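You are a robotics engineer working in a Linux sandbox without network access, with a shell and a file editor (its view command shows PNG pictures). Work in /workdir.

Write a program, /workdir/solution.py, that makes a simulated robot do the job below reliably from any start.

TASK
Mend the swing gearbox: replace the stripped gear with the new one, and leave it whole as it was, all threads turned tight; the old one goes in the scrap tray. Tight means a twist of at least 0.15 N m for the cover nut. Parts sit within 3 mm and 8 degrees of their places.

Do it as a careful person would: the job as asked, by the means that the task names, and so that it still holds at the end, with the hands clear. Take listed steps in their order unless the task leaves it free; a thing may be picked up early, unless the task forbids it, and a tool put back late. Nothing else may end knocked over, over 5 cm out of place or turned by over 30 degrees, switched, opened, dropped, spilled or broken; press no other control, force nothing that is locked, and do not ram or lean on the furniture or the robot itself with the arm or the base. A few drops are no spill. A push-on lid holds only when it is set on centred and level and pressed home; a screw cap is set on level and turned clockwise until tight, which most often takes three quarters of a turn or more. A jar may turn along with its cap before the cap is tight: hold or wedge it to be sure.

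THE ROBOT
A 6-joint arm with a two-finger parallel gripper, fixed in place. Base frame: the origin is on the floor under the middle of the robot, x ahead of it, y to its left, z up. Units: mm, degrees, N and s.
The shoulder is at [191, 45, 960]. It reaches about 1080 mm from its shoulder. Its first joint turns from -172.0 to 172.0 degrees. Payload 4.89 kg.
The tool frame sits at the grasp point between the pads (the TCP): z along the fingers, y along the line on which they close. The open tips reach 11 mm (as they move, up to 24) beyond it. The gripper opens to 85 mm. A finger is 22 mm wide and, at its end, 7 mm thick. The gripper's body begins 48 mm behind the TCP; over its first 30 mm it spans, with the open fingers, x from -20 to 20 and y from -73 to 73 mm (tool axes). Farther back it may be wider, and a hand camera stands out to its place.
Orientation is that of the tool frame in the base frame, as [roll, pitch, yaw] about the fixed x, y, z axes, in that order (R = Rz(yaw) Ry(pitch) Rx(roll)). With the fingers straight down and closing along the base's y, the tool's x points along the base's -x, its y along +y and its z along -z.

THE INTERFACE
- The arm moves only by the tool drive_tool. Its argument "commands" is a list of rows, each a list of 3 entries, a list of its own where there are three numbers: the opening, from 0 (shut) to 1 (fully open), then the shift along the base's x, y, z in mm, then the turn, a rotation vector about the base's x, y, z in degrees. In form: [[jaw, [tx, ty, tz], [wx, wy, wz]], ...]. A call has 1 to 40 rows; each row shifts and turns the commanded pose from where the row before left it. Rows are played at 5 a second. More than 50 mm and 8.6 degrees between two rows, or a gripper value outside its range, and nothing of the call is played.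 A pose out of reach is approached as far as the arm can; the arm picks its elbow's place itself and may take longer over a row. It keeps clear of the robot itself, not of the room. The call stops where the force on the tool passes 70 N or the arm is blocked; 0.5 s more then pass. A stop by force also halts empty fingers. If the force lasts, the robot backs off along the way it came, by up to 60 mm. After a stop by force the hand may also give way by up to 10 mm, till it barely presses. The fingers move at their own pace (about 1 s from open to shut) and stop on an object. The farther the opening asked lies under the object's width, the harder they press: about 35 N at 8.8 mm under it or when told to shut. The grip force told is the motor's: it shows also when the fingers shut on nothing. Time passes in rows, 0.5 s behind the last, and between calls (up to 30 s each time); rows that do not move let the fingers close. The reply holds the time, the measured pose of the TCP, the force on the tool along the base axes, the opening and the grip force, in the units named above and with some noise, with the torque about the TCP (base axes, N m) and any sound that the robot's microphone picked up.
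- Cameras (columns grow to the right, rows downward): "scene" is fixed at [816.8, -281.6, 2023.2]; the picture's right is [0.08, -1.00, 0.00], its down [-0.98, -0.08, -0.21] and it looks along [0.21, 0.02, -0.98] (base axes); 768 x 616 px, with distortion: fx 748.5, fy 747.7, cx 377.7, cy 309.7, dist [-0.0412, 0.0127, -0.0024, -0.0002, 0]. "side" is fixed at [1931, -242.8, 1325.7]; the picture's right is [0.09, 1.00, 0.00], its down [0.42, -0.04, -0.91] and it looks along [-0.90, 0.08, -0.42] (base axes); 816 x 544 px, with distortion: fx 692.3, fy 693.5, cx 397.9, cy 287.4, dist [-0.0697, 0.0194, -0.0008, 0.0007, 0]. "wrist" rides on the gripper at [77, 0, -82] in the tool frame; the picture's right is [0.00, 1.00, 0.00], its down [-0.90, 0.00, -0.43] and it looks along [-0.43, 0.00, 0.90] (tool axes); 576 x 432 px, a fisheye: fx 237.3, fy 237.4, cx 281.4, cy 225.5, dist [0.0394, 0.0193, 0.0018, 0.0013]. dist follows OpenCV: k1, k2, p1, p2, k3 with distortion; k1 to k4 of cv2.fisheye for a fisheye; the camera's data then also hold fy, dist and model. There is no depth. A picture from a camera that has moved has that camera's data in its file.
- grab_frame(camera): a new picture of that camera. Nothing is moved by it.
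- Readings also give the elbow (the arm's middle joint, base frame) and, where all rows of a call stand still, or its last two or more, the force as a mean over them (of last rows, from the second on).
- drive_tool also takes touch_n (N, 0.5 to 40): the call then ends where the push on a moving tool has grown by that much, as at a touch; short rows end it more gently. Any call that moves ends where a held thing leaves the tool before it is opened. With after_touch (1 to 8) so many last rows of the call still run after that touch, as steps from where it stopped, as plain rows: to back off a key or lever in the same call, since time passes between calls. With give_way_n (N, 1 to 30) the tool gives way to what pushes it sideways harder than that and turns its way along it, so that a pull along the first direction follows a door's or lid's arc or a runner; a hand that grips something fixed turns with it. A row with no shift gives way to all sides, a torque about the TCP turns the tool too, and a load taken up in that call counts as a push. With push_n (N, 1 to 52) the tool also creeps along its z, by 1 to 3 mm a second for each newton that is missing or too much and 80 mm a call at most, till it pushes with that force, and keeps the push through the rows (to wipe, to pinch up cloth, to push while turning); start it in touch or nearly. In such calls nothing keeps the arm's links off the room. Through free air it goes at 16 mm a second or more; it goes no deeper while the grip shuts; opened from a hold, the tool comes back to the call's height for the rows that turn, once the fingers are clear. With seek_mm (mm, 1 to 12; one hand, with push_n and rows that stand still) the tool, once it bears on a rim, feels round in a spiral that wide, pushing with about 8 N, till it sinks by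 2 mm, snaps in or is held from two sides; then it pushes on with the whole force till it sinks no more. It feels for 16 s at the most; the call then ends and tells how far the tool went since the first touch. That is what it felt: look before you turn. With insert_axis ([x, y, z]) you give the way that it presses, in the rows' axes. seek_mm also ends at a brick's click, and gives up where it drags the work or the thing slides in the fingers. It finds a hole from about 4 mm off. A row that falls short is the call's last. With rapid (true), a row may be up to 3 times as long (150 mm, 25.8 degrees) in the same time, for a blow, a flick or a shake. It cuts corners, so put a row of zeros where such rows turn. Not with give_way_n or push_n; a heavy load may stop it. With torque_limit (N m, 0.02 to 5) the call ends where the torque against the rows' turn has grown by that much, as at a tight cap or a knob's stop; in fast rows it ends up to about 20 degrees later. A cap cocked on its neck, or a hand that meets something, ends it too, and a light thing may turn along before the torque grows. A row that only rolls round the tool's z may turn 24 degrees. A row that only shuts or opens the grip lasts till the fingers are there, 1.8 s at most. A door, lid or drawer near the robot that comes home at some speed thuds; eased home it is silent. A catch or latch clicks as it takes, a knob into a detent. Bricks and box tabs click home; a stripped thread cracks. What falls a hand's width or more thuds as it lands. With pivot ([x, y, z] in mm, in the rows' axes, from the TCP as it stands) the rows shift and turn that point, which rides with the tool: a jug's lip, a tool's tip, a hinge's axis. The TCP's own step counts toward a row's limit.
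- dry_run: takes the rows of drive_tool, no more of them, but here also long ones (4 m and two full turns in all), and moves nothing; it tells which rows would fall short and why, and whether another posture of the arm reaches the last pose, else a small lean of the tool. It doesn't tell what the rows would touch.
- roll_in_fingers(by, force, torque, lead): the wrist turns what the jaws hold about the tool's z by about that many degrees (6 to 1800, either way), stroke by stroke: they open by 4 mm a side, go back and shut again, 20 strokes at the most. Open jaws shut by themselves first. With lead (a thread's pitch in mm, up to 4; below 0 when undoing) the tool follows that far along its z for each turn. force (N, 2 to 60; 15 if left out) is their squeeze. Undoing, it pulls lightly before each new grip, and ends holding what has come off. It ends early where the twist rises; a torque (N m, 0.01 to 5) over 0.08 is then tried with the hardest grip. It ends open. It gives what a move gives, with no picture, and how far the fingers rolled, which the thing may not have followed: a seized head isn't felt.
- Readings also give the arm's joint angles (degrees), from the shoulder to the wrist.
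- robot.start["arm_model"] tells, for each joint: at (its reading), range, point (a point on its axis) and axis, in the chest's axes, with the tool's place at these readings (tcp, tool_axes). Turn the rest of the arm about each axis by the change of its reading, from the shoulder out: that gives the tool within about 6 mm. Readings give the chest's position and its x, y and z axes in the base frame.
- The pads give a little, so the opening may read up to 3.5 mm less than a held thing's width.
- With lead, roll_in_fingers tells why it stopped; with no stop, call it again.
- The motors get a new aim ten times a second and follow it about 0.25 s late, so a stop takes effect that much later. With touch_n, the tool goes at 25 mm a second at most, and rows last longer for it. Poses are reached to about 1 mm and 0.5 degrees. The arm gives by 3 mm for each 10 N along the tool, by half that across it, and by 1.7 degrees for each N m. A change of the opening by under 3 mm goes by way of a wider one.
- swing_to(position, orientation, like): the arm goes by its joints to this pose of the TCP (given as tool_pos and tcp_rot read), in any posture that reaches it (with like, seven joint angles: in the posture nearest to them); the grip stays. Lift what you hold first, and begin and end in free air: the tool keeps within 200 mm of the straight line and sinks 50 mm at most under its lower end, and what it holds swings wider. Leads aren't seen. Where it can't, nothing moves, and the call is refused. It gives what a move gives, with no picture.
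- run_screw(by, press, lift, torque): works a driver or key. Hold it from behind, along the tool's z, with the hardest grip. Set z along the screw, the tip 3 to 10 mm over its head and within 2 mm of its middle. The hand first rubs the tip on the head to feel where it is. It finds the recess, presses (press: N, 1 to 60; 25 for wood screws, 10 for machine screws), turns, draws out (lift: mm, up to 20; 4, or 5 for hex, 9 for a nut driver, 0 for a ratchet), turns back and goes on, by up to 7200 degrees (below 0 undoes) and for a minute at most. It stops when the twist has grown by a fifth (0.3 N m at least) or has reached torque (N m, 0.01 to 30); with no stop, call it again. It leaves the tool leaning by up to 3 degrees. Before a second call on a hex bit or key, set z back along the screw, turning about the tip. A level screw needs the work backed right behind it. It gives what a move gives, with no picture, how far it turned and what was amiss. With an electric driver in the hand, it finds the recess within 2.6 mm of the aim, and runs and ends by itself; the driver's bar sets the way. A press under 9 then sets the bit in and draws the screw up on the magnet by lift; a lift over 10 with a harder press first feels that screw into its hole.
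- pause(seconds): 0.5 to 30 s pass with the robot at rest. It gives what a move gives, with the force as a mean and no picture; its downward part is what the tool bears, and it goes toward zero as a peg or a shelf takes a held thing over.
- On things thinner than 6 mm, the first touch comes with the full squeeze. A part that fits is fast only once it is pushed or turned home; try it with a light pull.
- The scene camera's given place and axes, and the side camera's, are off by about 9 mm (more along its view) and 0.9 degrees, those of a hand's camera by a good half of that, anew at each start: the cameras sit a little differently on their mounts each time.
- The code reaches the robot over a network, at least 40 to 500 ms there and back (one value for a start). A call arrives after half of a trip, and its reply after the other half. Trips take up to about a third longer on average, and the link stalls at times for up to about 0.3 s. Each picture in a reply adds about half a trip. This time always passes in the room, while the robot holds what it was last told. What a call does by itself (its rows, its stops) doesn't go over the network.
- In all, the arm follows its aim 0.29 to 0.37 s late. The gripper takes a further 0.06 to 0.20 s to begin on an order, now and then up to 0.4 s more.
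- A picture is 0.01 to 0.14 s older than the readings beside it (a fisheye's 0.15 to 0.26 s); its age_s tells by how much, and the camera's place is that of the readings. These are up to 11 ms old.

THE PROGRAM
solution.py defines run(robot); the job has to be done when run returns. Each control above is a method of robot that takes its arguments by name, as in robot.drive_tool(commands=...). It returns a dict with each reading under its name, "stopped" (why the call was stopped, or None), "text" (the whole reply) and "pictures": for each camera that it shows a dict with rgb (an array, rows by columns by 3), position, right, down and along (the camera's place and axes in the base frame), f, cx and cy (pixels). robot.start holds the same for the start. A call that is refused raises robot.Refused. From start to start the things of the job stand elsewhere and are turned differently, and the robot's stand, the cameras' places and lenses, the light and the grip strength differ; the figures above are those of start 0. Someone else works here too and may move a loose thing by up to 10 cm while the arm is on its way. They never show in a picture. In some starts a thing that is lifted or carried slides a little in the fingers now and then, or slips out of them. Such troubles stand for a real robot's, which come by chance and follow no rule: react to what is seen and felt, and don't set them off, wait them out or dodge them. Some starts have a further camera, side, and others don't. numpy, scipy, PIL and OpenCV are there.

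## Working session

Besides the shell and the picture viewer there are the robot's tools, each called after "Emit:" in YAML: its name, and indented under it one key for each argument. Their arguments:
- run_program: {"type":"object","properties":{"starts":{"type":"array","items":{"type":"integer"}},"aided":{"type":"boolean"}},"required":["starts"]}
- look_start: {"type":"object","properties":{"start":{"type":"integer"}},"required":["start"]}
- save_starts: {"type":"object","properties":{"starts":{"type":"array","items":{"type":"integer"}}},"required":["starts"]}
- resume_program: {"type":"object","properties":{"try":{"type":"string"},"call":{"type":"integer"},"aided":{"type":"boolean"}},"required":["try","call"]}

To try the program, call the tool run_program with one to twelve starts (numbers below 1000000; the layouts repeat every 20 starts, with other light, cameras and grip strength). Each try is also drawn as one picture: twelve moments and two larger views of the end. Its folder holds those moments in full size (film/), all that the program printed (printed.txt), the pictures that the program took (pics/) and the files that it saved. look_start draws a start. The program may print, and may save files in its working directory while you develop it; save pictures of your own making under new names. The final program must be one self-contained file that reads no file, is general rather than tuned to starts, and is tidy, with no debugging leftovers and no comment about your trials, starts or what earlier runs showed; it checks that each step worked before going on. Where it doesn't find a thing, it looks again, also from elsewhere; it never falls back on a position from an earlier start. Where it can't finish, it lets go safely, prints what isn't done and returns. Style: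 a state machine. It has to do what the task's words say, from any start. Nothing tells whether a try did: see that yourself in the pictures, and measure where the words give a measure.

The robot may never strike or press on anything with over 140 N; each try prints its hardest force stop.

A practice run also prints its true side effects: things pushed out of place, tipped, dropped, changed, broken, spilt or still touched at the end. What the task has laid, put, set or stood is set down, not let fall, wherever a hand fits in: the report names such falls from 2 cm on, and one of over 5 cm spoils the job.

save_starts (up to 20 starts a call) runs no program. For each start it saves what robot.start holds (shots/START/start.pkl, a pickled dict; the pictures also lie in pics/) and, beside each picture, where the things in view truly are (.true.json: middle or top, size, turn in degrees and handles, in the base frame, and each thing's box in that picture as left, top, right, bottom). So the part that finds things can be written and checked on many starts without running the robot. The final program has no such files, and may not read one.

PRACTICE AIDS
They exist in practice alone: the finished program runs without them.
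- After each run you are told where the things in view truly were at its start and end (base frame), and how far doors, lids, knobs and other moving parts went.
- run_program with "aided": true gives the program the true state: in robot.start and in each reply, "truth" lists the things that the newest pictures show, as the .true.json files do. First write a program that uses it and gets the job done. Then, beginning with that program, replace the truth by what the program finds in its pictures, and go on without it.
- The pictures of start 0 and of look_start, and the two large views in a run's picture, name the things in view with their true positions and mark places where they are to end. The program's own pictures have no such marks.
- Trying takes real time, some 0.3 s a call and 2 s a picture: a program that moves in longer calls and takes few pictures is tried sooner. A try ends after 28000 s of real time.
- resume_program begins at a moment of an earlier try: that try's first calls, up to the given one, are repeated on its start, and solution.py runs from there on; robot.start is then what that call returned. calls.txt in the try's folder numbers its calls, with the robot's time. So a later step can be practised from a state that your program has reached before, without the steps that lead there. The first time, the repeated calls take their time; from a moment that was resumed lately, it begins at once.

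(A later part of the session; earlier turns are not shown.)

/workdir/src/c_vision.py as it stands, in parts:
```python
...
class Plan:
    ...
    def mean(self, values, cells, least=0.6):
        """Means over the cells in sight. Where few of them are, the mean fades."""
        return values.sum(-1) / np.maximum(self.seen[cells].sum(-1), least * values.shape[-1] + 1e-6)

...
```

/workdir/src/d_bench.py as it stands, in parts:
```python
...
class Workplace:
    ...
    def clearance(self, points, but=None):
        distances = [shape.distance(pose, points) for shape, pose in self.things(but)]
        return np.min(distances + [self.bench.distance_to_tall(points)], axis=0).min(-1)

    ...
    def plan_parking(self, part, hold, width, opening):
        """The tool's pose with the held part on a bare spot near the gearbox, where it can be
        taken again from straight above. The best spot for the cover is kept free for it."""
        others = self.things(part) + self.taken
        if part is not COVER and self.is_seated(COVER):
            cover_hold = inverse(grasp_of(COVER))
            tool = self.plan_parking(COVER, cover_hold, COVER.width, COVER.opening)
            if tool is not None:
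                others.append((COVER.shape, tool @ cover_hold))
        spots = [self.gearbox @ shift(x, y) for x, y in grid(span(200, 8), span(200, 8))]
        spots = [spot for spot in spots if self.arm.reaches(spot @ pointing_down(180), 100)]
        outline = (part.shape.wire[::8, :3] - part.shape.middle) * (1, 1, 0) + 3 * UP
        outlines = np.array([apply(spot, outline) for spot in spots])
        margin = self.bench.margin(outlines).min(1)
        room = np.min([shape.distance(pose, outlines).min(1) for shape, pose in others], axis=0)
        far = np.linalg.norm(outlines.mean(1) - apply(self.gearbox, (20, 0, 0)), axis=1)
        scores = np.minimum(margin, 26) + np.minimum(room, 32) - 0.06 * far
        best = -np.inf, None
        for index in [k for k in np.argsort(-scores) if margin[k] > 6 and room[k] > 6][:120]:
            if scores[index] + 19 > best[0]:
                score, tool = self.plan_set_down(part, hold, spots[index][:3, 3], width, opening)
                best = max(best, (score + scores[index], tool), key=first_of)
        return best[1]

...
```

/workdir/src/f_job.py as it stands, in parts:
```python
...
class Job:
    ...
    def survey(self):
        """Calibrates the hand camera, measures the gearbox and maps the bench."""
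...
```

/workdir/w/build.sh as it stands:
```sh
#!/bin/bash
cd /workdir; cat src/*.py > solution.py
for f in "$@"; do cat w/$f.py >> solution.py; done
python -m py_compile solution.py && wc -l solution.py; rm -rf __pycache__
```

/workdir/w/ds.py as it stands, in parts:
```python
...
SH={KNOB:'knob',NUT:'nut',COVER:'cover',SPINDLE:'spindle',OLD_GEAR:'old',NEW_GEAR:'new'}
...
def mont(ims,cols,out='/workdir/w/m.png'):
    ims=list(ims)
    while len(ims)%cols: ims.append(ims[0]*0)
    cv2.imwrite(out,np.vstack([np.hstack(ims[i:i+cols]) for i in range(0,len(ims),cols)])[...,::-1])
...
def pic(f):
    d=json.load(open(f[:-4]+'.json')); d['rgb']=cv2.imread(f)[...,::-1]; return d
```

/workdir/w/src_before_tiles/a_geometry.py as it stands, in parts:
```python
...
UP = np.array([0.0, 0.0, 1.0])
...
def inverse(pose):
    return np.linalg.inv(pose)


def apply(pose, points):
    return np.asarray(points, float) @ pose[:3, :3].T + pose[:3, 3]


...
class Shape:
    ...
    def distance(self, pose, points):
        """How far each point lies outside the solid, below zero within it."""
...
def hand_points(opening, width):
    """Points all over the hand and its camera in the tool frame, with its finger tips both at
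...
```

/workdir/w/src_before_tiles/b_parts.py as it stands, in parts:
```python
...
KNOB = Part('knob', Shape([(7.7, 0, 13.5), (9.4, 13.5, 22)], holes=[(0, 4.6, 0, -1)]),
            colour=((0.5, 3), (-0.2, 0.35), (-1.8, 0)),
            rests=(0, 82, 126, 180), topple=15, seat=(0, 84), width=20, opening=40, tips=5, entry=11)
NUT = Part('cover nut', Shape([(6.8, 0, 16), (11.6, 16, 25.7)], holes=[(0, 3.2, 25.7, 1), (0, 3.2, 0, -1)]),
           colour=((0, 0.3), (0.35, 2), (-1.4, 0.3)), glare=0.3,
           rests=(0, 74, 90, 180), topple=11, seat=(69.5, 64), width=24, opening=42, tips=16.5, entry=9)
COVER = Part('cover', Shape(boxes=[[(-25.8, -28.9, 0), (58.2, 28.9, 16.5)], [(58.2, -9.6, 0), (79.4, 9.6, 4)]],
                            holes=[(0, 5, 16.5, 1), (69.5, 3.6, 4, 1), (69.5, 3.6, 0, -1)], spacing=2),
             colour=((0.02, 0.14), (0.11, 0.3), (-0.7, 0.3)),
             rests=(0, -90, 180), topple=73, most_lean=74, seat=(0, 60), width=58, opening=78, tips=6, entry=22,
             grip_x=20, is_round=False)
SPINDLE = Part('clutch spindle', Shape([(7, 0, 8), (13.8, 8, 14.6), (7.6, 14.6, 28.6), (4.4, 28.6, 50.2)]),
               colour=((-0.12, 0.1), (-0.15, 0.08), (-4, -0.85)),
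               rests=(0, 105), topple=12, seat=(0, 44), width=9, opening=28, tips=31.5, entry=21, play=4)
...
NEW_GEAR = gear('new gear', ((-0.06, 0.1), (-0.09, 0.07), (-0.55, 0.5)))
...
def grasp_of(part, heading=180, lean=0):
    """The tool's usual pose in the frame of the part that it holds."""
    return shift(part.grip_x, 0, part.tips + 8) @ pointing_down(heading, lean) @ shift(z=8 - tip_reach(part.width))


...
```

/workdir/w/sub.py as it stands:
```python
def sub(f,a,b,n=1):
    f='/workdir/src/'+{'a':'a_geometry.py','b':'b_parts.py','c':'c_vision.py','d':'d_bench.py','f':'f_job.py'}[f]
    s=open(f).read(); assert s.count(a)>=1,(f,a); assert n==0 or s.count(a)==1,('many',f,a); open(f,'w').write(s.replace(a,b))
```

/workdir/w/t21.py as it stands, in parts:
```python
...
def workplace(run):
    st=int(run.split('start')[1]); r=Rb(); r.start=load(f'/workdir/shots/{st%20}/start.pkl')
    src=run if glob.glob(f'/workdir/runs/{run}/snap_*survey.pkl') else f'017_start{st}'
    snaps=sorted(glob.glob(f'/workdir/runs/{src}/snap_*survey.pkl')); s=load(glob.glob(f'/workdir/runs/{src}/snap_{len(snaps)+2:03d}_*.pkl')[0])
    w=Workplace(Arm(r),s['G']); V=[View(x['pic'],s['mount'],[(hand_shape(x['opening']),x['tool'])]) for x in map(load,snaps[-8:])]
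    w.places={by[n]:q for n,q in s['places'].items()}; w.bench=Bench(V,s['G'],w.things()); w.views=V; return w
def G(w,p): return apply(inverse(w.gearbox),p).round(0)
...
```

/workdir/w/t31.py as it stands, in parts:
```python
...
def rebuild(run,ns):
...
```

View /workdir/w/m.png

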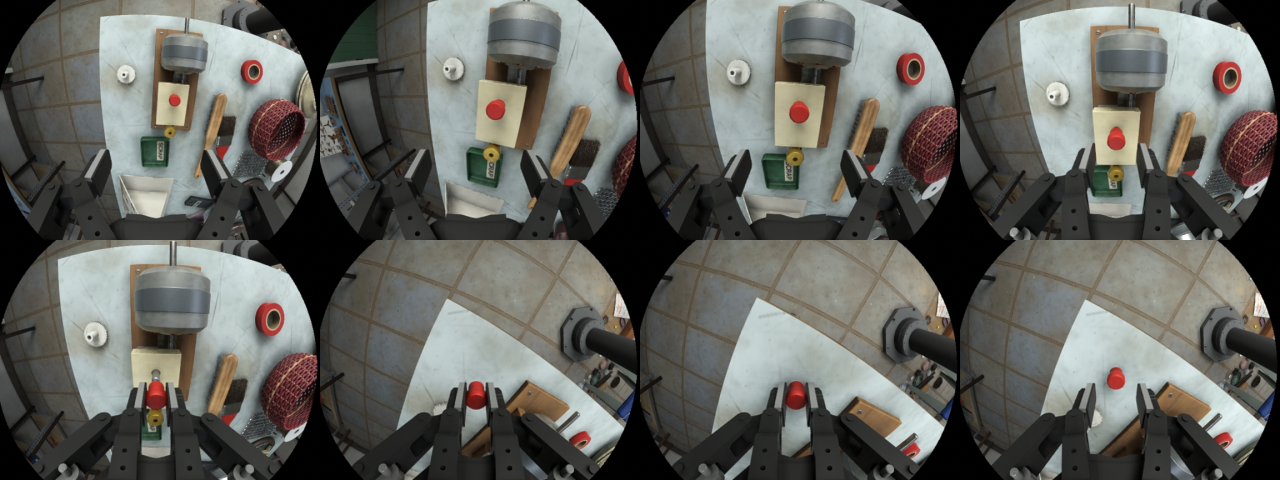

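```bash
cd /workdir/w; sed -n '/^class Shape/,/def edges/p' ../src/a_geometry.py; cat > t38.py <<'E'
from t31 import *
run='057_start415'
ns=[int(f[-13:-10]) for f in sorted(glob.glob(f'/workdir/runs/{run}/pics/*_wrist.png'))][1:10]
w=rebuild(run,ns)
for part in KNOB,NUT,COVER,SPINDLE:
    hold=inverse(grasp_of(part)); del w.places[part]; t=time.time()
    T=w.plan_parking(part,hold,part.width,part.opening); w.places[part]=T@hold
    print(part.name,apply(inverse(w.gearbox),T[:3,3]),'gap to gear',NEW_GEAR.shape.distance(w.places[NEW_GEAR],apply(T@hold,part.shape.dots)).min(),len(part.shape.dots),len(part.shape.wire),time.time()-t)
E
python t38.py
```

```text
class Shape:
    """A solid of drums (radius, bottom, top) on its z axis and of boxes (low corner, high
    corner), with the mouths of its holes (x, radius, z, facing up 1 or down -1)."""

    def __init__(self, drums=(), boxes=(), holes=(), spacing=1.5):
        self.drums, self.holes = drums, holes
        self.boxes = [np.array(box, float) for box in boxes]
        self.spacing = spacing
        lines = [self.ring(0, r, z) for r, *ends in drums for z in ends]
        for box in self.boxes:
            corners = grid(*box.T)
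            lines += [self.line(a, b) for a, b in itertools.combinations(corners, 2)
                      if np.count_nonzero(a - b) == 1]
        self.wire = np.vstack(lines)
        self.dots = self.wire[::max(1, int(7 / spacing)), :3]
        low, high = self.wire[:, :3].min(0), self.wire[:, :3].max(0)
        self.middle = (low + high) / 2
        self.radius = np.linalg.norm(self.wire[:, :3] - self.middle, axis=1).max()
        self.height = high[2]

    def ring(self, x, radius, z):
        a = np.linspace(0, 2 * np.pi, max(16, int(6.3 * radius / self.spacing)), endpoint=False)
        return np.c_[x + radius * np.cos(a), radius * np.sin(a), 0 * a + z, -np.sin(a), np.cos(a), 0 * a]

    def line(self, a, b):
        count = max(1, int(np.linalg.norm(b - a) / self.spacing))
        points = a + (np.arange(count)[:, None] + 0.5) / count * (b - a)
        return np.c_[points, np.tile(unit(b - a), (count, 1))]

    def hides(self, pose, points, eye):
        """Which of the points the solid covers or holds, seen from the eye."""
        local = inverse(pose)
        points = apply(local, points)
        way = apply(local, eye) - points + 1e-7
        hidden = np.zeros(len(points), bool)
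        for low, high in self.boxes:
            a, b = (low + 0.15 - points) / way, (high - 0.15 - points) / way
            hidden |= np.minimum(a, b).max(1).clip(0) < np.maximum(a, b).min(1).clip(max=1)
        level = (way[:, :2] ** 2).sum(1)
        nearest = -(way * points)[:, :2].sum(1) / level
        for radius, bottom, top in self.drums:
            inside = ((points[:, :2] ** 2).sum(1) - (radius - 0.1) ** 2) / level
            chord = np.sqrt((nearest ** 2 - inside).clip(0))
            a, b = (bottom + 0.05 - points[:, 2]) / way[:, 2], (top - 0.05 - points[:, 2]) / way[:, 2]
            hidden |= (np.maximum(np.minimum(a, b), nearest - chord).clip(0)
                       < np.minimum(np.maximum(a, b), nearest + chord).clip(max=1))
        return hidden

    def distance(self, pose, points):
        """How far each point lies outside the solid, below zero within it."""
        points = apply(inverse(pose), points)
        beyond = [np.maximum(low - points, points - high) for low, high in self.boxes]
        beyond += [np.stack([np.hypot(points[..., 0], points[..., 1]) - radius,
                             np.maximum(bottom - points[..., 2], points[..., 2] - top)], -1)
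                   for radius, bottom, top in self.drums]
        return np.min([np.linalg.norm(b.clip(0), axis=-1) + b.max(-1).clip(max=0) for b in beyond], axis=0)

    def edges(self, pose, eye):
scrap tray 0.838173097404068 [989.11 -15.02 759.31]
new gear 0.8567970359724706 [ 894.06 -224.06  759.31]
knob [-120.01 -104.01   28.4 ] gap to gear 54.892385519983726 36 142 2.099715232849121
cover nut [ 88.   -80.    39.68] gap to gear 93.29919012673027 38 152 1.3270070552825928
cover [ -22.8  -104.     24.69] gap to gear 5.891145348188989 132 396 0.4116532802581787
clutch spindle [-112.01  143.99   55.24] gap to gear 226.16110932153651 68 270 0.6608281135559082
```

```bash
cd /workdir/w; python - <<'E'
from sub import sub
sub('d','''        outline = (part.shape.wire[::8, :3] - part.shape.middle) * (1, 1, 0) + 3 * UP
        outlines = np.array([apply(spot, outline) for spot in spots])
        margin = self.bench.margin(outlines).min(1)
        room = np.min([shape.distance(pose, outlines).min(1) for shape, pose in others], axis=0)
        far = np.linalg.norm(outlines.mean(1) - apply(self.gearbox, (20, 0, 0)), axis=1)
''','''        outline = (part.shape.wire[::8, :3] - part.shape.middle) * (1, 1, 0)
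        footprint = np.vstack([share * outline for share in (1, 0.6, 0.2)]) + 3 * UP
        footprints = np.array([apply(spot, footprint) for spot in spots])
        margin = self.bench.margin(footprints).min(1)
        room = np.min([shape.distance(pose, footprints).min(1) for shape, pose in others], axis=0)
        far = np.linalg.norm(footprints.mean(1) - apply(self.gearbox, (20, 0, 0)), axis=1)
''')
E
cat > t39.py <<'E'
from t21 import *
import multiprocessing as mp
cv2.setNumThreads(1)
def job(run):
    w=workplace(run); o=run[4:]
    for part in KNOB,NUT,COVER,SPINDLE:
        hold=inverse(grasp_of(part)); w.places.pop(part,None)
        T=w.plan_parking(part,hold,part.width,part.opening)
        if T is None: o+=f' | {SH[part]} NONE'; continue
        P=apply(T@hold,part.shape.dots); hand=apply(T,hand_points(part.opening,part.width))
        o+=' | %s %d,%d'%(SH[part][0],*G(w,T[:3,3])[:2])+' room %d hand %d/%d'%(w.clearance(P),w.clearance(hand),w.bench.distance(hand).min()); w.places[part]=T@hold
    return o
if __name__=='__main__':
    runs={}
    for d in sorted(glob.glob('/workdir/runs/0*')):
        if len(glob.glob(d+'/snap_*survey.pkl'))>=8 and len(glob.glob(d+'/snap_*'))>14 and d[14:17]>='030': runs[int(d.split('start')[1])%20]=d[14:]
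    print(len(runs)); print('\n'.join(mp.Pool().map(job,[runs[k] for k in sorted(runs)],1)))
E
OMP_NUM_THREADS=1 OPENBLAS_NUM_THREADS=1 python t39.py; python t38.py | tail -4
```

```text
20
start320 | k 88,-96 room 40 hand 13/19 | n -104,144 room 63 hand 17/12 | c -15,-112 room 35 hand 12/6 | s -48,136 room 31 hand 13/12
start261 | k 104,-104 room 34 hand 15/14 | n -104,144 room 63 hand 17/12 | c -79,-112 room 41 hand 9/6 | s 144,56 room 27 hand 21/19
start322 | k -56,-96 room 39 hand 16/27 | n -104,-120 room 32 hand 19/15 | c 113,-104 room 32 hand 15/8 | s -136,-80 room 24 hand 17/15
start303 | k -80,-112 room 38 hand 19/12 | n -136,-120 room 35 hand 20/15 | c 105,-112 room 15 hand 15/6 | s -56,136 room 53 hand 18/15
start224 | k 136,-112 room 40 hand 16/6 | n -104,144 room 63 hand 17/12 | c 33,-112 room 35 hand 12/4 | s -56,-128 room 25 hand 32/12
start325 | k -120,-104 room 34 hand 14/14 | n -104,144 room 63 hand 17/12 | c 49,-112 room 37 hand 12/4 | s 144,56 room 27 hand 22/19
start326 | k -96,-104 room 35 hand 15/16 | n -56,136 room 56 hand 17/6 | c 65,-112 room 29 hand 12/4 | s -112,144 room 31 hand 19/14
start327 | k -120,-104 room 53 hand 14/14 | n -48,136 room 56 hand 17/6 | c -31,-112 room 32 hand 11/3 | s -128,136 room 53 hand 18/12
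start328 | k 120,-112 room 36 hand 21/9 | n -64,136 room 56 hand 17/9 | c 17,-112 room 35 hand 12/6 | s -120,136 room 30 hand 17/12
start329 | k -80,-96 room 41 hand 17/23 | n -128,-120 room 32 hand 19/12 | c 97,-104 room 33 hand 14/8 | s -128,136 room 53 hand 18/13
start330 | k -48,-120 room 36 hand 15/3 | n 144,-72 room 40 hand 31/16 | c 177,0 room 28 hand 15/29 | s -64,136 room 53 hand 17/12
start311 | k -104,-104 room 52 hand 19/18 | n -96,144 room 63 hand 16/12 | c -15,-112 room 34 hand 12/6 | s -144,136 room 23 hand 15/12
start312 | k 104,-104 room 36 hand 17/15 | n -56,136 room 56 hand 17/9 | c -87,-112 room 31 hand 9/6 | s -120,136 room 38 hand 18/12
start113 | k 144,64 room 32 hand 14/3 | n -104,144 room 63 hand 17/12 | c -95,-112 room 41 hand 9/6 | s -24,-72 room 16 hand 19/60
start314 | k 96,-104 room 41 hand 18/12 | n -56,136 room 56 hand 17/6 | c -95,-112 room 34 hand 9/3 | s -112,144 room 31 hand 19/14
start315 | k 56,-104 room 53 hand 15/18 | n -56,136 room 56 hand 17/6 | c -119,-128 room 6 hand 24/-12 | s -112,144 room 31 hand 19/14
start316 | k -80,-96 room 40 hand 17/23 | n -128,-120 room 32 hand 19/12 | c 113,-104 room 33 hand 15/8 | s -120,136 room 53 hand 16/14
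start317 | k -48,128 room 50 hand 14/3 | n -104,144 room 37 hand 16/12 | c -111,-120 room 25 hand 16/-4 | s -40,-80 room 18 hand 19/29
start318 | k 96,-104 room 41 hand 18/16 | n -96,144 room 63 hand 16/12 | c -103,-112 room 26 hand 9/4 | s 144,56 room 27 hand 22/14
start319 | k 104,-104 room 36 hand 17/12 | n -96,144 room 63 hand 16/12 | c -87,-112 room 41 hand 9/4 | s 152,-128 room 30 hand 29/12
knob [  55.99 -103.99   28.4 ] gap to gear 60.933671295238085 36 142 1.630652666091919
cover nut [-96.   144.    39.68] gap to gear 224.68523846381424 38 152 2.219444990158081
cover [-118.8  -128.     24.69] gap to gear 6.608726834094799 132 396 0.8561327457427979
clutch spindle [ 87.99 -80.    55.24] gap to gear 90.49835051608659 68 270 1.0631630420684814
```

```bash
cd /workdir; w/build.sh; grep -c -i "open(\|pickle\|truth\|_dev\|harness" solution.py
```

```text
1566 solution.py
0
```

Emit:
run_program:
  starts: [435,441,442,443,444,446,447,449,450,453,455,457]

```text
start 435: the program ran to its end; ended at 814 s after 276 calls; force stops 0; side effects: none; picture: runs/058_start435/film.png
truly, at the start (base frame, mm): new gear middle [894.0, -224.0, 774.0], turned 123.0 degrees; gearbox cover middle [863.0, -106.0, 828.0], turned 45.0 degrees; cover nut middle [893.0, -75.0, 837.0], turned 45.0 degrees; swing knob middle [844.0, -125.0, 855.0], turned 45.0 degrees; scrap top [988.0, -16.0, 764.0], turned 48.0 degrees; cream fan top cover middle [438.0, 181.0, 817.0], turned -65.0 degrees; woven basket middle [655.0, 158.0, 809.0], turned -135.0 degrees; cream fan stator middle [438.0, 181.0, 837.0], turned -65.0 degrees; cream fan bottom cover middle [438.0, 181.0, 778.0], turned -65.0 degrees; insulating tape middle [636.0, -28.0, 769.0], turned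 -135.0 degrees; steel bush middle [541.0, 364.0, 770.0], turned -135.0 degrees; wire brush middle [845.0, 46.0, 780.0], turned -138.0 degrees; paint brush middle [827.0, 120.0, 768.0], turned -127.0 degrees; steel mesh middle [764.0, 297.0, 762.0], turned -135.0 degrees; winding wire spool middle [668.0, 406.0, 787.0], turned -135.0 degrees
truly, at the end (base frame, mm): new gear middle [864.0, -105.0, 818.0], turned 119.0 degrees; gearbox cover middle [863.0, -106.0, 828.0], turned 45.0 degrees; cover nut middle [893.0, -75.0, 837.0], turned 23.0 degrees; swing knob middle [844.0, -125.0, 855.0], turned 44.0 degrees; stripped gear middle [989.0, -16.0, 778.0], turned 44.0 degrees; scrap top [988.0, -16.0, 764.0], turned 48.0 degrees; wire brush middle [845.0, 46.0, 780.0], turned -138.0 degrees; scrap tray middle [988.0, -16.0, 771.0], turned 48.0 degrees; insulating tape middle [636.0, -28.0, 769.0], turned -135.0 degrees; paint brush middle [827.0, 120.0, 768.0], turned -127.0 degrees; woven basket middle [655.0, 158.0, 809.0], turned -135.0 degrees
truly, parts that move: tare key slides from 0 (shut) to 2 (open) mm: -0 at the start, -0 to -0 on the way, -0 at the end
The knob is on the bench.
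The cover nut is on the bench.
The cover is on the bench.
The clutch spindle is on the bench.
The stripped gear is in the scrap tray.
The new gear is at its seat.
The clutch spindle is at its seat.
The cover is not seen where it was.
The cover is at its seat.
The cover nut is at its seat.
The knob is at its seat.
The gearbox is mended.

start 441: the program ran to its end; ended at 744 s after 256 calls; force stops 0; side effects: none; picture: runs/058_start441/film.png
truly, at the start (base frame, mm): new gear middle [831.0, -193.0, 774.0], turned 103.0 degrees; clutch spindle middle [738.0, -160.0, 829.0], turned 45.0 degrees; gearbox cover middle [757.0, -141.0, 828.0], turned 45.0 degrees; cover nut middle [787.0, -111.0, 837.0], turned 45.0 degrees; swing knob middle [738.0, -160.0, 855.0], turned 45.0 degrees; scrap top [882.0, -51.0, 764.0], turned 48.0 degrees; woven basket middle [549.0, 122.0, 809.0], turned -135.0 degrees; cream fan top cover middle [332.0, 146.0, 817.0], turned -65.0 degrees; cream fan stator middle [332.0, 146.0, 837.0], turned -65.0 degrees; steel mesh middle [658.0, 262.0, 762.0], turned -135.0 degrees; winding wire spool middle [562.0, 370.0, 787.0], turned -135.0 degrees; steel bush middle [435.0, 328.0, 770.0], turned -135.0 degrees; cream fan bottom cover middle [332.0, 146.0, 778.0], turned -65.0 degrees; bunch of burnt copper wire middle [737.0, 407.0, 879.0], turned -135.0 degrees; bunch of burnt copper wire middle [711.0, 434.0, 879.0], turned 135.0 degrees; paint brush middle [721.0, 85.0, 768.0], turned -127.0 degrees
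truly, at the end (base frame, mm): new gear middle [758.0, -140.0, 818.0], turned 105.0 degrees; clutch spindle middle [738.0, -160.0, 829.0], turned 46.0 degrees; gearbox cover middle [757.0, -140.0, 828.0], turned 45.0 degrees; cover nut middle [787.0, -111.0, 837.0], turned 20.0 degrees; swing knob middle [738.0, -160.0, 855.0], turned 36.0 degrees; stripped gear middle [883.0, -51.0, 778.0], turned 46.0 degrees; scrap top [882.0, -51.0, 764.0], turned 48.0 degrees; wire brush middle [739.0, 11.0, 780.0], turned -138.0 degrees; scrap tray middle [882.0, -51.0, 771.0], turned 48.0 degrees; insulating tape middle [530.0, -64.0, 769.0], turned -135.0 degrees; paint brush middle [721.0, 85.0, 768.0], turned -127.0 degrees; woven basket middle [549.0, 122.0, 809.0], turned -135.0 degrees
truly, parts that move: tare key slides from 0 (shut) to 2 (open) mm: -0 at the start, -0 to -0 on the way, -0 at the end
The knob is on the bench.
The cover nut is on the bench.
The cover is on the bench.
The clutch spindle is on the bench.
The stripped gear is in the scrap tray.
The new gear is at its seat.
The clutch spindle is at its seat.
The cover is at its seat.
The cover nut is at its seat.
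The knob is at its seat.
The gearbox is mended.

start 442: the program ran to its end; ended at 736 s after 246 calls; force stops 0; side effects: none; picture: runs/058_start442/film.png
truly, at the start (base frame, mm): new gear middle [688.0, 372.0, 774.0], turned 66.0 degrees; gearbox cover middle [585.0, 385.0, 828.0], turned 90.0 degrees; cover nut middle [585.0, 428.0, 837.0], turned 90.0 degrees; swing knob middle [585.0, 358.0, 855.0], turned 90.0 degrees; scrap top [570.0, 519.0, 764.0], turned -99.0 degrees; wire brush middle [465.0, 480.0, 780.0], turned -93.0 degrees; insulating tape middle [370.0, 280.0, 769.0], turned -90.0 degrees; scrap tray middle [570.0, 519.0, 771.0], turned -99.0 degrees; paint brush middle [400.0, 520.0, 768.0], turned -82.0 degrees; woven basket middle [252.0, 425.0, 809.0], turned -90.0 degrees
truly, at the end (base frame, mm): new gear middle [585.0, 386.0, 818.0], turned 66.0 degrees; gearbox cover middle [585.0, 385.0, 828.0], turned 90.0 degrees; cover nut middle [585.0, 428.0, 837.0], turned 76.0 degrees; swing knob middle [585.0, 359.0, 855.0], turned 90.0 degrees; stripped gear middle [571.0, 519.0, 778.0], turned 90.0 degrees; scrap top [570.0, 519.0, 764.0], turned -99.0 degrees; wire brush middle [465.0, 480.0, 780.0], turned -93.0 degrees; scrap tray middle [570.0, 519.0, 771.0], turned -99.0 degrees; insulating tape middle [370.0, 280.0, 769.0], turned -90.0 degrees; paint brush middle [400.0, 520.0, 768.0], turned -82.0 degrees; woven basket middle [252.0, 425.0, 809.0], turned -90.0 degrees
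truly, parts that move: tare key slides from 0 (shut) to 2 (open) mm: -0 at the start, -0 to -0 on the way, -0 at the end
The knob is on the bench.
The cover nut is on the bench.
The cover is on the bench.
The clutch spindle is on the bench.
The stripped gear is in the scrap tray.
The new gear is at its seat.
The clutch spindle is at its seat.
The cover is at its seat.
The cover nut is at its seat.
The knob is at its seat.
The gearbox is mended.

start 443: the program ran to its end; ended at 799 s after 254 calls; force stops 0; side effects: none; picture: runs/058_start443/film.png
truly, at the start (base frame, mm): new gear middle [346.0, -638.0, 774.0], turned 161.0 degrees; clutch spindle middle [359.0, -535.0, 829.0], turned 0.0 degrees; gearbox cover middle [386.0, -535.0, 828.0], turned 0.0 degrees; cover nut middle [428.0, -535.0, 837.0], turned 0.0 degrees; swing knob middle [359.0, -535.0, 855.0], turned 0.0 degrees; scrap top [537.0, -560.0, 764.0], turned 3.0 degrees; bunch of burnt copper wire middle [759.0, -96.0, 879.0], turned 90.0 degrees; bunch of burnt copper wire middle [759.0, -134.0, 879.0], turned -180.0 degrees; winder crank middle [776.0, -113.0, 867.0], turned to 0.0 degrees (shut 0.0, open 360.0); bunch of burnt copper wire middle [797.0, -96.0, 879.0], turned 0.0 degrees; bunch of burnt copper wire middle [797.0, -134.0, 879.0], turned -90.0 degrees; winding wire spool middle [609.0, -36.0, 787.0], turned 180.0 degrees; turn counter middle [758.0, -159.0, 827.0], turned to 0.0 degrees (shut 0.0, open 360.0); woven basket middle [425.0, -202.0, 809.0], turned 180.0 degrees; steel mesh middle [600.0, -180.0, 762.0], turned 180.0 degrees; steel wedge strip middle [672.0, -65.0, 761.0], turned -122.0 degrees
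truly, at the end (base frame, mm): new gear middle [386.0, -535.0, 818.0], turned 160.0 degrees; gearbox cover middle [385.0, -535.0, 828.0], turned 0.0 degrees; cover nut middle [428.0, -535.0, 837.0], turned -44.0 degrees; swing knob middle [359.0, -535.0, 855.0], turned -1.0 degrees; stripped gear middle [539.0, -560.0, 778.0], turned 0.0 degrees; scrap top [537.0, -560.0, 764.0], turned 3.0 degrees; wire brush middle [480.0, -415.0, 780.0], turned 177.0 degrees; scrap tray middle [537.0, -560.0, 771.0], turned 3.0 degrees; insulating tape middle [280.0, -320.0, 769.0], turned 180.0 degrees; paint brush middle [520.0, -350.0, 768.0], turned -172.0 degrees; woven basket middle [425.0, -202.0, 809.0], turned 180.0 degrees
truly, parts that move: winder crank turns from 0 (shut) to 360 (open) degrees: 0 at the start, 0 to 0 on the way, 0 at the end; turn counter turns from 0 (shut) to 360 (open) degrees: 0 at the start, 0 to 0 on the way, 0 at the end; tare key slides from 0 (shut) to 2 (open) mm: -0 at the start, -0 to -0 on the way, -0 at the end
The knob is on the bench.
The cover nut is on the bench.
The cover is on the bench.
The clutch spindle is on the bench.
The stripped gear is in the scrap tray.
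The new gear is at its seat.
The clutch spindle is at its seat.
The cover is at its seat.
The cover nut is at its seat.
The knob is at its seat.
The gearbox is mended.

start 444: the program ran to its end; ended at 773 s after 250 calls; force stops 0; side effects: none; picture: runs/058_start444/film.png
truly, at the start (base frame, mm): new gear middle [764.0, -330.0, 774.0], turned 2.0 degrees; gearbox cover middle [792.0, -176.0, 828.0], turned 45.0 degrees; cover nut middle [822.0, -146.0, 837.0], turned 45.0 degrees; swing knob middle [773.0, -195.0, 855.0], turned 45.0 degrees; scrap top [897.0, -90.0, 764.0], turned -71.0 degrees; insulating tape middle [566.0, -99.0, 769.0], turned -135.0 degrees
truly, at the end (base frame, mm): new gear middle [793.0, -176.0, 818.0], turned -59.0 degrees; gearbox cover middle [793.0, -176.0, 828.0], turned 45.0 degrees; cover nut middle [822.0, -146.0, 837.0], turned 21.0 degrees; swing knob middle [773.0, -195.0, 855.0], turned 45.0 degrees; stripped gear middle [897.0, -91.0, 778.0], turned 45.0 degrees; scrap top [897.0, -90.0, 764.0], turned -71.0 degrees; wire brush middle [774.0, -25.0, 780.0], turned -138.0 degrees; scrap tray middle [897.0, -90.0, 771.0], turned -71.0 degrees; insulating tape middle [566.0, -99.0, 769.0], turned -135.0 degrees; paint brush middle [757.0, 50.0, 768.0], turned -127.0 degrees; woven basket middle [585.0, 87.0, 809.0], turned -135.0 degrees
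truly, parts that move: tare key slides from 0 (shut) to 2 (open) mm: -0 at the start, -0 to -0 on the way, -0 at the end
The knob is on the bench.
The cover nut is on the bench.
The cover is on the bench.
The clutch spindle is on the bench.
The stripped gear is in the scrap tray.
The new gear is at its seat.
The clutch spindle is at its seat.
The cover is at its seat.
The cover nut is at its seat.
The knob is at its seat.
The gearbox is mended.

start 446: the program ran to its end; ended at 743 s after 247 calls; force stops 0; side effects: none; picture: runs/058_start446/film.png
truly, at the start (base frame, mm): new gear middle [824.0, -220.0, 774.0], turned 21.0 degrees; gearbox cover middle [792.0, -106.0, 828.0], turned 45.0 degrees; cover nut middle [822.0, -76.0, 837.0], turned 45.0 degrees; swing knob middle [773.0, -125.0, 855.0], turned 45.0 degrees; scrap top [917.0, -16.0, 764.0], turned 48.0 degrees
truly, at the end (base frame, mm): new gear middle [793.0, -105.0, 818.0], turned -22.0 degrees; gearbox cover middle [793.0, -105.0, 828.0], turned 45.0 degrees; cover nut middle [822.0, -75.0, 837.0], turned -3.0 degrees; swing knob middle [773.0, -125.0, 855.0], turned 45.0 degrees; stripped gear middle [920.0, -16.0, 778.0], turned 45.0 degrees; scrap top [917.0, -16.0, 764.0], turned 48.0 degrees; wire brush middle [774.0, 46.0, 780.0], turned -138.0 degrees; scrap tray middle [917.0, -16.0, 771.0], turned 48.0 degrees; insulating tape middle [566.0, -28.0, 769.0], turned -135.0 degrees; paint brush middle [757.0, 120.0, 768.0], turned -127.0 degrees; woven basket middle [585.0, 158.0, 809.0], turned -135.0 degrees
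truly, parts that move: tare key slides from 0 (shut) to 2 (open) mm: -0 at the start, -0 to -0 on the way, -0 at the end; top drawer slides from 0 (shut) to 340 (open) mm: 12 at the start, 12 to 12 on the way, 12 at the end
The knob is on the bench.
The cover nut is on the bench.
The cover is on the bench.
The clutch spindle is on the bench.
The stripped gear is in the scrap tray.
The new gear is at its seat.
The clutch spindle is at its seat.
The cover is at its seat.
The cover nut is at its seat.
The knob is at its seat.
The gearbox is mended.

start 447: the program ran to its end; ended at 1270 s after 344 calls; force stops 0; side effects: none; picture: runs/058_start447/film.png
truly, at the start (base frame, mm): new gear middle [843.0, -148.0, 774.0], turned -19.0 degrees; clutch spindle middle [703.0, -125.0, 829.0], turned 45.0 degrees; gearbox cover middle [722.0, -106.0, 828.0], turned 45.0 degrees; cover nut middle [752.0, -76.0, 837.0], turned 45.0 degrees; swing knob middle [703.0, -125.0, 855.0], turned 45.0 degrees; scrap top [846.0, -16.0, 764.0], turned 48.0 degrees; insulating tape middle [495.0, -28.0, 769.0], turned -135.0 degrees
truly, at the end (base frame, mm): new gear middle [722.0, -105.0, 818.0], turned -20.0 degrees; clutch spindle middle [703.0, -125.0, 829.0], turned 38.0 degrees; gearbox cover middle [722.0, -105.0, 828.0], turned 45.0 degrees; cover nut middle [752.0, -76.0, 837.0], turned -69.0 degrees; swing knob middle [703.0, -125.0, 855.0], turned 17.0 degrees; stripped gear middle [847.0, -15.0, 778.0], turned 45.0 degrees; scrap top [846.0, -16.0, 764.0], turned 48.0 degrees; wire brush middle [704.0, 46.0, 780.0], turned -138.0 degrees; scrap tray middle [846.0, -16.0, 771.0], turned 48.0 degrees; insulating tape middle [495.0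, -28.0, 769.0], turned -135.0 degrees; paint brush middle [686.0, 120.0, 768.0], turned -127.0 degrees; woven basket middle [514.0, 158.0, 809.0], turned -135.0 degrees
truly, parts that move: tare key slides from 0 (shut) to 2 (open) mm: -0 at the start, -0 to -0 on the way, -0 at the end
The knob slipped.
The knob slipped.
The knob is on the bench.
The cover nut slipped.
The cover nut is on the bench.
The cover is on the bench.
The clutch spindle is on the bench.
The stripped gear is in the scrap tray.
The new gear is at its seat.
The clutch spindle is at its seat.
The cover is at its seat.
The cover nut is at its seat.
The knob is at its seat.
The gearbox is mended.

start 449: the program ran to its end; ended at 743 s after 248 calls; force stops 0; side effects: none; picture: runs/058_start449/film.png
truly, at the start (base frame, mm): new gear middle [809.0, -317.0, 774.0], turned -150.0 degrees; clutch spindle middle [738.0, -231.0, 829.0], turned 45.0 degrees; gearbox cover middle [757.0, -212.0, 828.0], turned 45.0 degrees; cover nut middle [787.0, -182.0, 837.0], turned 45.0 degrees; swing knob middle [738.0, -231.0, 855.0], turned 45.0 degrees; scrap top [849.0, -114.0, 764.0], turned -146.0 degrees
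truly, at the end (base frame, mm): new gear middle [758.0, -211.0, 818.0], turned -153.0 degrees; clutch spindle middle [738.0, -230.0, 829.0], turned 45.0 degrees; gearbox cover middle [757.0, -211.0, 828.0], turned 45.0 degrees; cover nut middle [787.0, -182.0, 837.0], turned -26.0 degrees; swing knob middle [738.0, -230.0, 855.0], turned 45.0 degrees; stripped gear middle [848.0, -115.0, 778.0], turned 45.0 degrees; scrap top [849.0, -114.0, 764.0], turned -146.0 degrees; wire brush middle [739.0, -60.0, 780.0], turned -138.0 degrees; scrap tray middle [849.0, -114.0, 771.0], turned -146.0 degrees; insulating tape middle [530.0, -134.0, 769.0], turned -135.0 degrees; paint brush middle [721.0, 14.0, 768.0], turned -127.0 degrees; woven basket middle [549.0, 52.0, 809.0], turned -135.0 degrees
truly, parts that move: tare key slides from 0 (shut) to 2 (open) mm: -0 at the start, -0 to -0 on the way, -0 at the end
The knob is on the bench.
The cover nut is on the bench.
The cover is on the bench.
The clutch spindle is on the bench.
The stripped gear is in the scrap tray.
The new gear is at its seat.
The clutch spindle is at its seat.
The cover is at its seat.
The cover nut is at its seat.
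The knob is at its seat.
The gearbox is mended.

start 450: the program ran to its end; ended at 717 s after 246 calls; force stops 0; side effects: none; picture: runs/058_start450/film.png
truly, at the start (base frame, mm): new gear middle [784.0, -296.0, 774.0], turned -168.0 degrees; gearbox cover middle [792.0, -106.0, 828.0], turned 45.0 degrees; cover nut middle [822.0, -76.0, 837.0], turned 45.0 degrees; swing knob middle [773.0, -125.0, 855.0], turned 45.0 degrees; scrap top [884.0, -165.0, 764.0], turned 140.0 degrees; insulating tape middle [566.0, -28.0, 769.0], turned -135.0 degrees; wire brush middle [774.0, 46.0, 780.0], turned -138.0 degrees
truly, at the end (base frame, mm): new gear middle [793.0, -105.0, 818.0], turned -164.0 degrees; gearbox cover middle [792.0, -105.0, 828.0], turned 45.0 degrees; cover nut middle [822.0, -75.0, 837.0], turned 6.0 degrees; swing knob middle [774.0, -124.0, 855.0], turned 45.0 degrees; stripped gear middle [884.0, -165.0, 778.0], turned 45.0 degrees; scrap top [884.0, -165.0, 764.0], turned 140.0 degrees; scrap tray middle [884.0, -165.0, 771.0], turned 140.0 degrees; wire brush middle [774.0, 46.0, 780.0], turned -138.0 degrees; insulating tape middle [566.0, -28.0, 769.0], turned -135.0 degrees; paint brush middle [757.0, 120.0, 768.0], turned -127.0 degrees; woven basket middle [585.0, 158.0, 809.0], turned -135.0 degrees
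truly, parts that move: tare key slides from 0 (shut) to 2 (open) mm: -0 at the start, -0 to -0 on the way, -0 at the end
The knob is on the bench.
The cover nut is on the bench.
The cover is on the bench.
The clutch spindle is on the bench.
The stripped gear is in the scrap tray.
The new gear is at its seat.
The clutch spindle is at its seat.
The cover is at its seat.
The cover nut is at its seat.
The knob is at its seat.
The gearbox is mended.

start 453: the program ran to its end; ended at 866 s after 281 calls; force stops 0; side effects: none; picture: runs/058_start453/film.png
truly, at the start (base frame, mm): new gear middle [958.0, -203.0, 774.0], turned 47.0 degrees; clutch spindle middle [879.0, -160.0, 829.0], turned 45.0 degrees; gearbox cover middle [898.0, -141.0, 828.0], turned 45.0 degrees; cover nut middle [928.0, -111.0, 837.0], turned 45.0 degrees; swing knob middle [879.0, -160.0, 855.0], turned 45.0 degrees; scrap top [1023.0, -51.0, 764.0], turned 48.0 degrees
truly, at the end (base frame, mm): new gear middle [899.0, -140.0, 818.0], turned 16.0 degrees; clutch spindle middle [879.0, -160.0, 829.0], turned 45.0 degrees; gearbox cover middle [898.0, -140.0, 828.0], turned 45.0 degrees; cover nut middle [928.0, -111.0, 837.0], turned -7.0 degrees; swing knob middle [879.0, -160.0, 855.0], turned 45.0 degrees; stripped gear middle [1024.0, -52.0, 778.0], turned 59.0 degrees; scrap top [1023.0, -51.0, 764.0], turned 48.0 degrees; wire brush middle [880.0, 11.0, 780.0], turned -138.0 degrees; scrap tray middle [1023.0, -51.0, 771.0], turned 48.0 degrees; insulating tape middle [672.0, -64.0, 769.0], turned -135.0 degrees; paint brush middle [863.0, 85.0, 768.0], turned -127.0 degrees; woven basket middle [691.0, 122.0, 809.0], turned -135.0 degrees
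truly, parts that move: tare key slides from 0 (shut) to 2 (open) mm: -0 at the start, -0 to -0 on the way, -0 at the end; top drawer slides from 0 (shut) to 340 (open) mm: 12 at the start, 12 to 12 on the way, 12 at the end
The knob is on the bench.
The cover nut is on the bench.
The cover is on the bench.
The clutch spindle is on the bench.
The stripped gear is in the scrap tray.
The new gear is not seen where it was.
The new gear is at its seat.
The clutch spindle is at its seat.
The cover is at its seat.
The cover nut is at its seat.
The knob is at its seat.
The gearbox is mended.

start 455: the program ran to its end; ended at 803 s after 268 calls; force stops 0; side effects: none; picture: runs/058_start455/film.png
truly, at the start (base frame, mm): new gear middle [894.0, -224.0, 774.0], turned 123.0 degrees; gearbox cover middle [863.0, -106.0, 828.0], turned 45.0 degrees; cover nut middle [893.0, -75.0, 837.0], turned 45.0 degrees; swing knob middle [844.0, -125.0, 855.0], turned 45.0 degrees; scrap top [988.0, -16.0, 764.0], turned 48.0 degrees
truly, at the end (base frame, mm): new gear middle [863.0, -105.0, 818.0], turned 122.0 degrees; gearbox cover middle [863.0, -106.0, 828.0], turned 45.0 degrees; cover nut middle [893.0, -75.0, 837.0], turned 16.0 degrees; swing knob middle [844.0, -124.0, 855.0], turned 45.0 degrees; stripped gear middle [989.0, -15.0, 778.0], turned 45.0 degrees; scrap top [988.0, -16.0, 764.0], turned 48.0 degrees; wire brush middle [845.0, 46.0, 780.0], turned -138.0 degrees; scrap tray middle [988.0, -16.0, 771.0], turned 48.0 degrees; insulating tape middle [636.0, -28.0, 769.0], turned -135.0 degrees; paint brush middle [827.0, 120.0, 768.0], turned -127.0 degrees; woven basket middle [655.0, 158.0, 809.0], turned -135.0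 degrees
truly, parts that move: tare key slides from 0 (shut) to 2 (open) mm: -0 at the start, -0 to -0 on the way, -0 at the end; top drawer slides from 0 (shut) to 340 (open) mm: 12 at the start, 12 to 12 on the way, 12 at the end
The knob is on the bench.
The cover nut is on the bench.
The cover is on the bench.
The clutch spindle is on the bench.
The stripped gear is in the scrap tray.
The new gear is at its seat.
The clutch spindle is at its seat.
The cover is at its seat.
The cover nut is at its seat.
The knob is at its seat.
The gearbox is mended.

start 457: the program ran to its end; ended at 769 s after 238 calls; force stops 0; side effects: none; picture: runs/058_start457/film.png
truly, at the start (base frame, mm): new gear middle [784.0, -213.0, 774.0], turned -108.0 degrees; clutch spindle middle [703.0, -125.0, 829.0], turned 45.0 degrees; gearbox cover middle [722.0, -106.0, 828.0], turned 45.0 degrees; cover nut middle [752.0, -76.0, 837.0], turned 45.0 degrees; swing knob middle [703.0, -125.0, 855.0], turned 45.0 degrees; scrap top [837.0, -112.0, 764.0], turned -116.0 degrees; woven basket middle [514.0, 158.0, 809.0], turned -135.0 degrees; paint brush middle [686.0, 120.0, 768.0], turned -127.0 degrees; wire brush middle [704.0, 46.0, 780.0], turned -138.0 degrees; insulating tape middle [495.0, -28.0, 769.0], turned -135.0 degrees; cream fan top cover middle [297.0, 181.0, 817.0], turned -65.0 degrees; steel mesh middle [622.0, 297.0, 762.0], turned -135.0 degrees; cream fan stator middle [297.0, 181.0, 837.0], turned -65.0 degrees; bunch of burnt copper wire middle [702.0, 442.0, 879.0], turned -135.0 degrees; bunch of burnt copper wire middle [675.0, 469.0, 879.0], turned 135.0 degrees; cream fan bottom cover middle [297.0, 181.0, 778.0], turned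 -65.0 degrees
truly, at the end (base frame, mm): new gear middle [722.0, -105.0, 818.0], turned -111.0 degrees; clutch spindle middle [703.0, -125.0, 829.0], turned 45.0 degrees; gearbox cover middle [722.0, -105.0, 828.0], turned 45.0 degrees; cover nut middle [752.0, -76.0, 837.0], turned -8.0 degrees; swing knob middle [703.0, -125.0, 855.0], turned 45.0 degrees; stripped gear middle [838.0, -110.0, 778.0], turned 45.0 degrees; scrap top [838.0, -112.0, 764.0], turned -116.0 degrees; wire brush middle [704.0, 46.0, 780.0], turned -138.0 degrees; scrap tray middle [838.0, -112.0, 771.0], turned -116.0 degrees; insulating tape middle [495.0, -28.0, 769.0], turned -135.0 degrees; paint brush middle [686.0, 120.0, 768.0], turned -127.0 degrees; woven basket middle [514.0, 158.0, 809.0], turned -135.0 degrees; gearbox leaflet middle [1030.0, 137.0, 892.0], turned 48.0 degrees
truly, parts that move: tare key slides from 0 (shut) to 2 (open) mm: -0 at the start, -0 to -0 on the way, -0 at the end
The knob is on the bench.
The cover nut is on the bench.
The cover is on the bench.
The clutch spindle is on the bench.
The stripped gear is in the scrap tray.
The new gear is at its seat.
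The clutch spindle is at its seat.
The cover is at its seat.
The cover nut is at its seat.
The knob is at its seat.
The gearbox is mended.
```

```bash
cd /workdir; cmp solution.py runs/058_start457/solution.py && echo same; cd w; python - <<'E'
from ds import *
ims=[]
for d in sorted(glob.glob('/workdir/runs/058_*')):
    im=pic(sorted(glob.glob(d+'/pics/*_wrist.png'))[-1])['rgb'][60:400,100:460]
    im=cv2.resize(im,(300,283),interpolation=cv2.INTER_AREA); cv2.putText(im,d[-3:],(3,18),0,.6,(255,0,255),2); ims.append(im)
mont(ims,4)
E
```

```text
same
```

View /workdir/w/m.png

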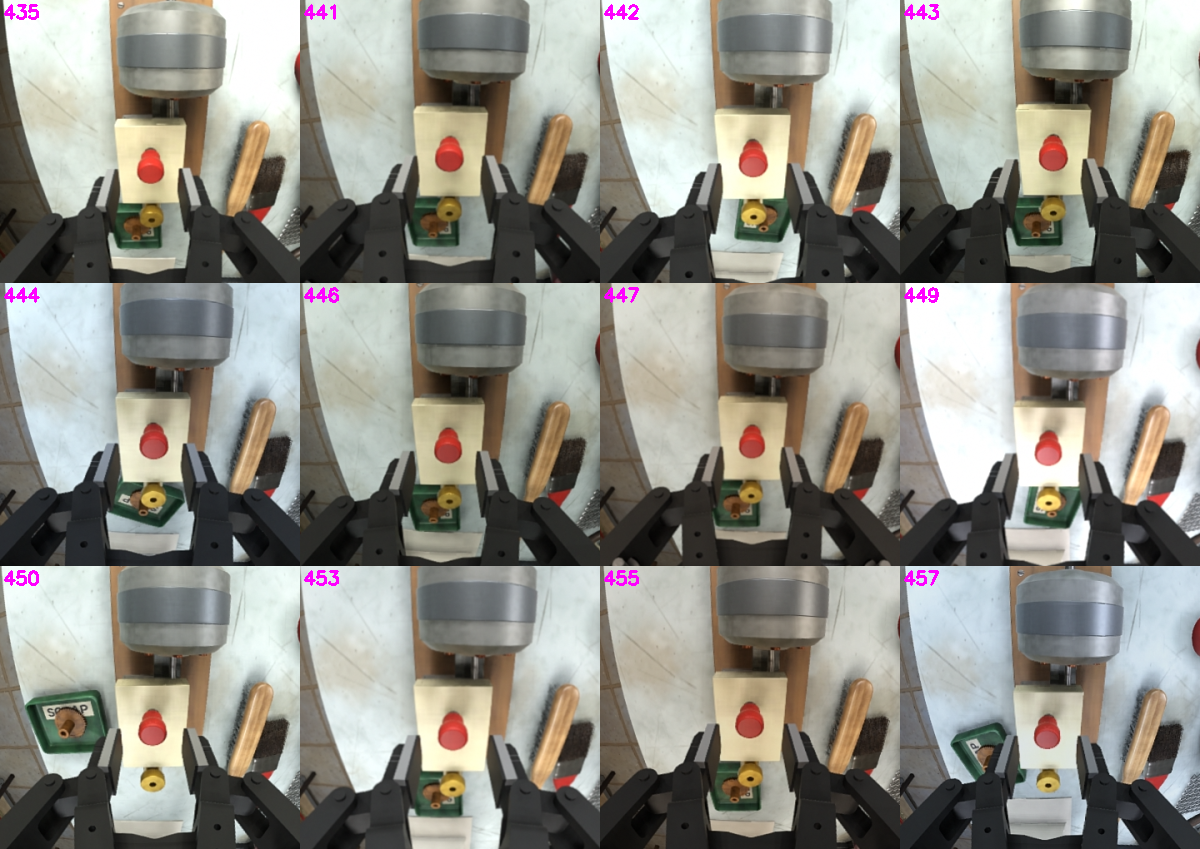

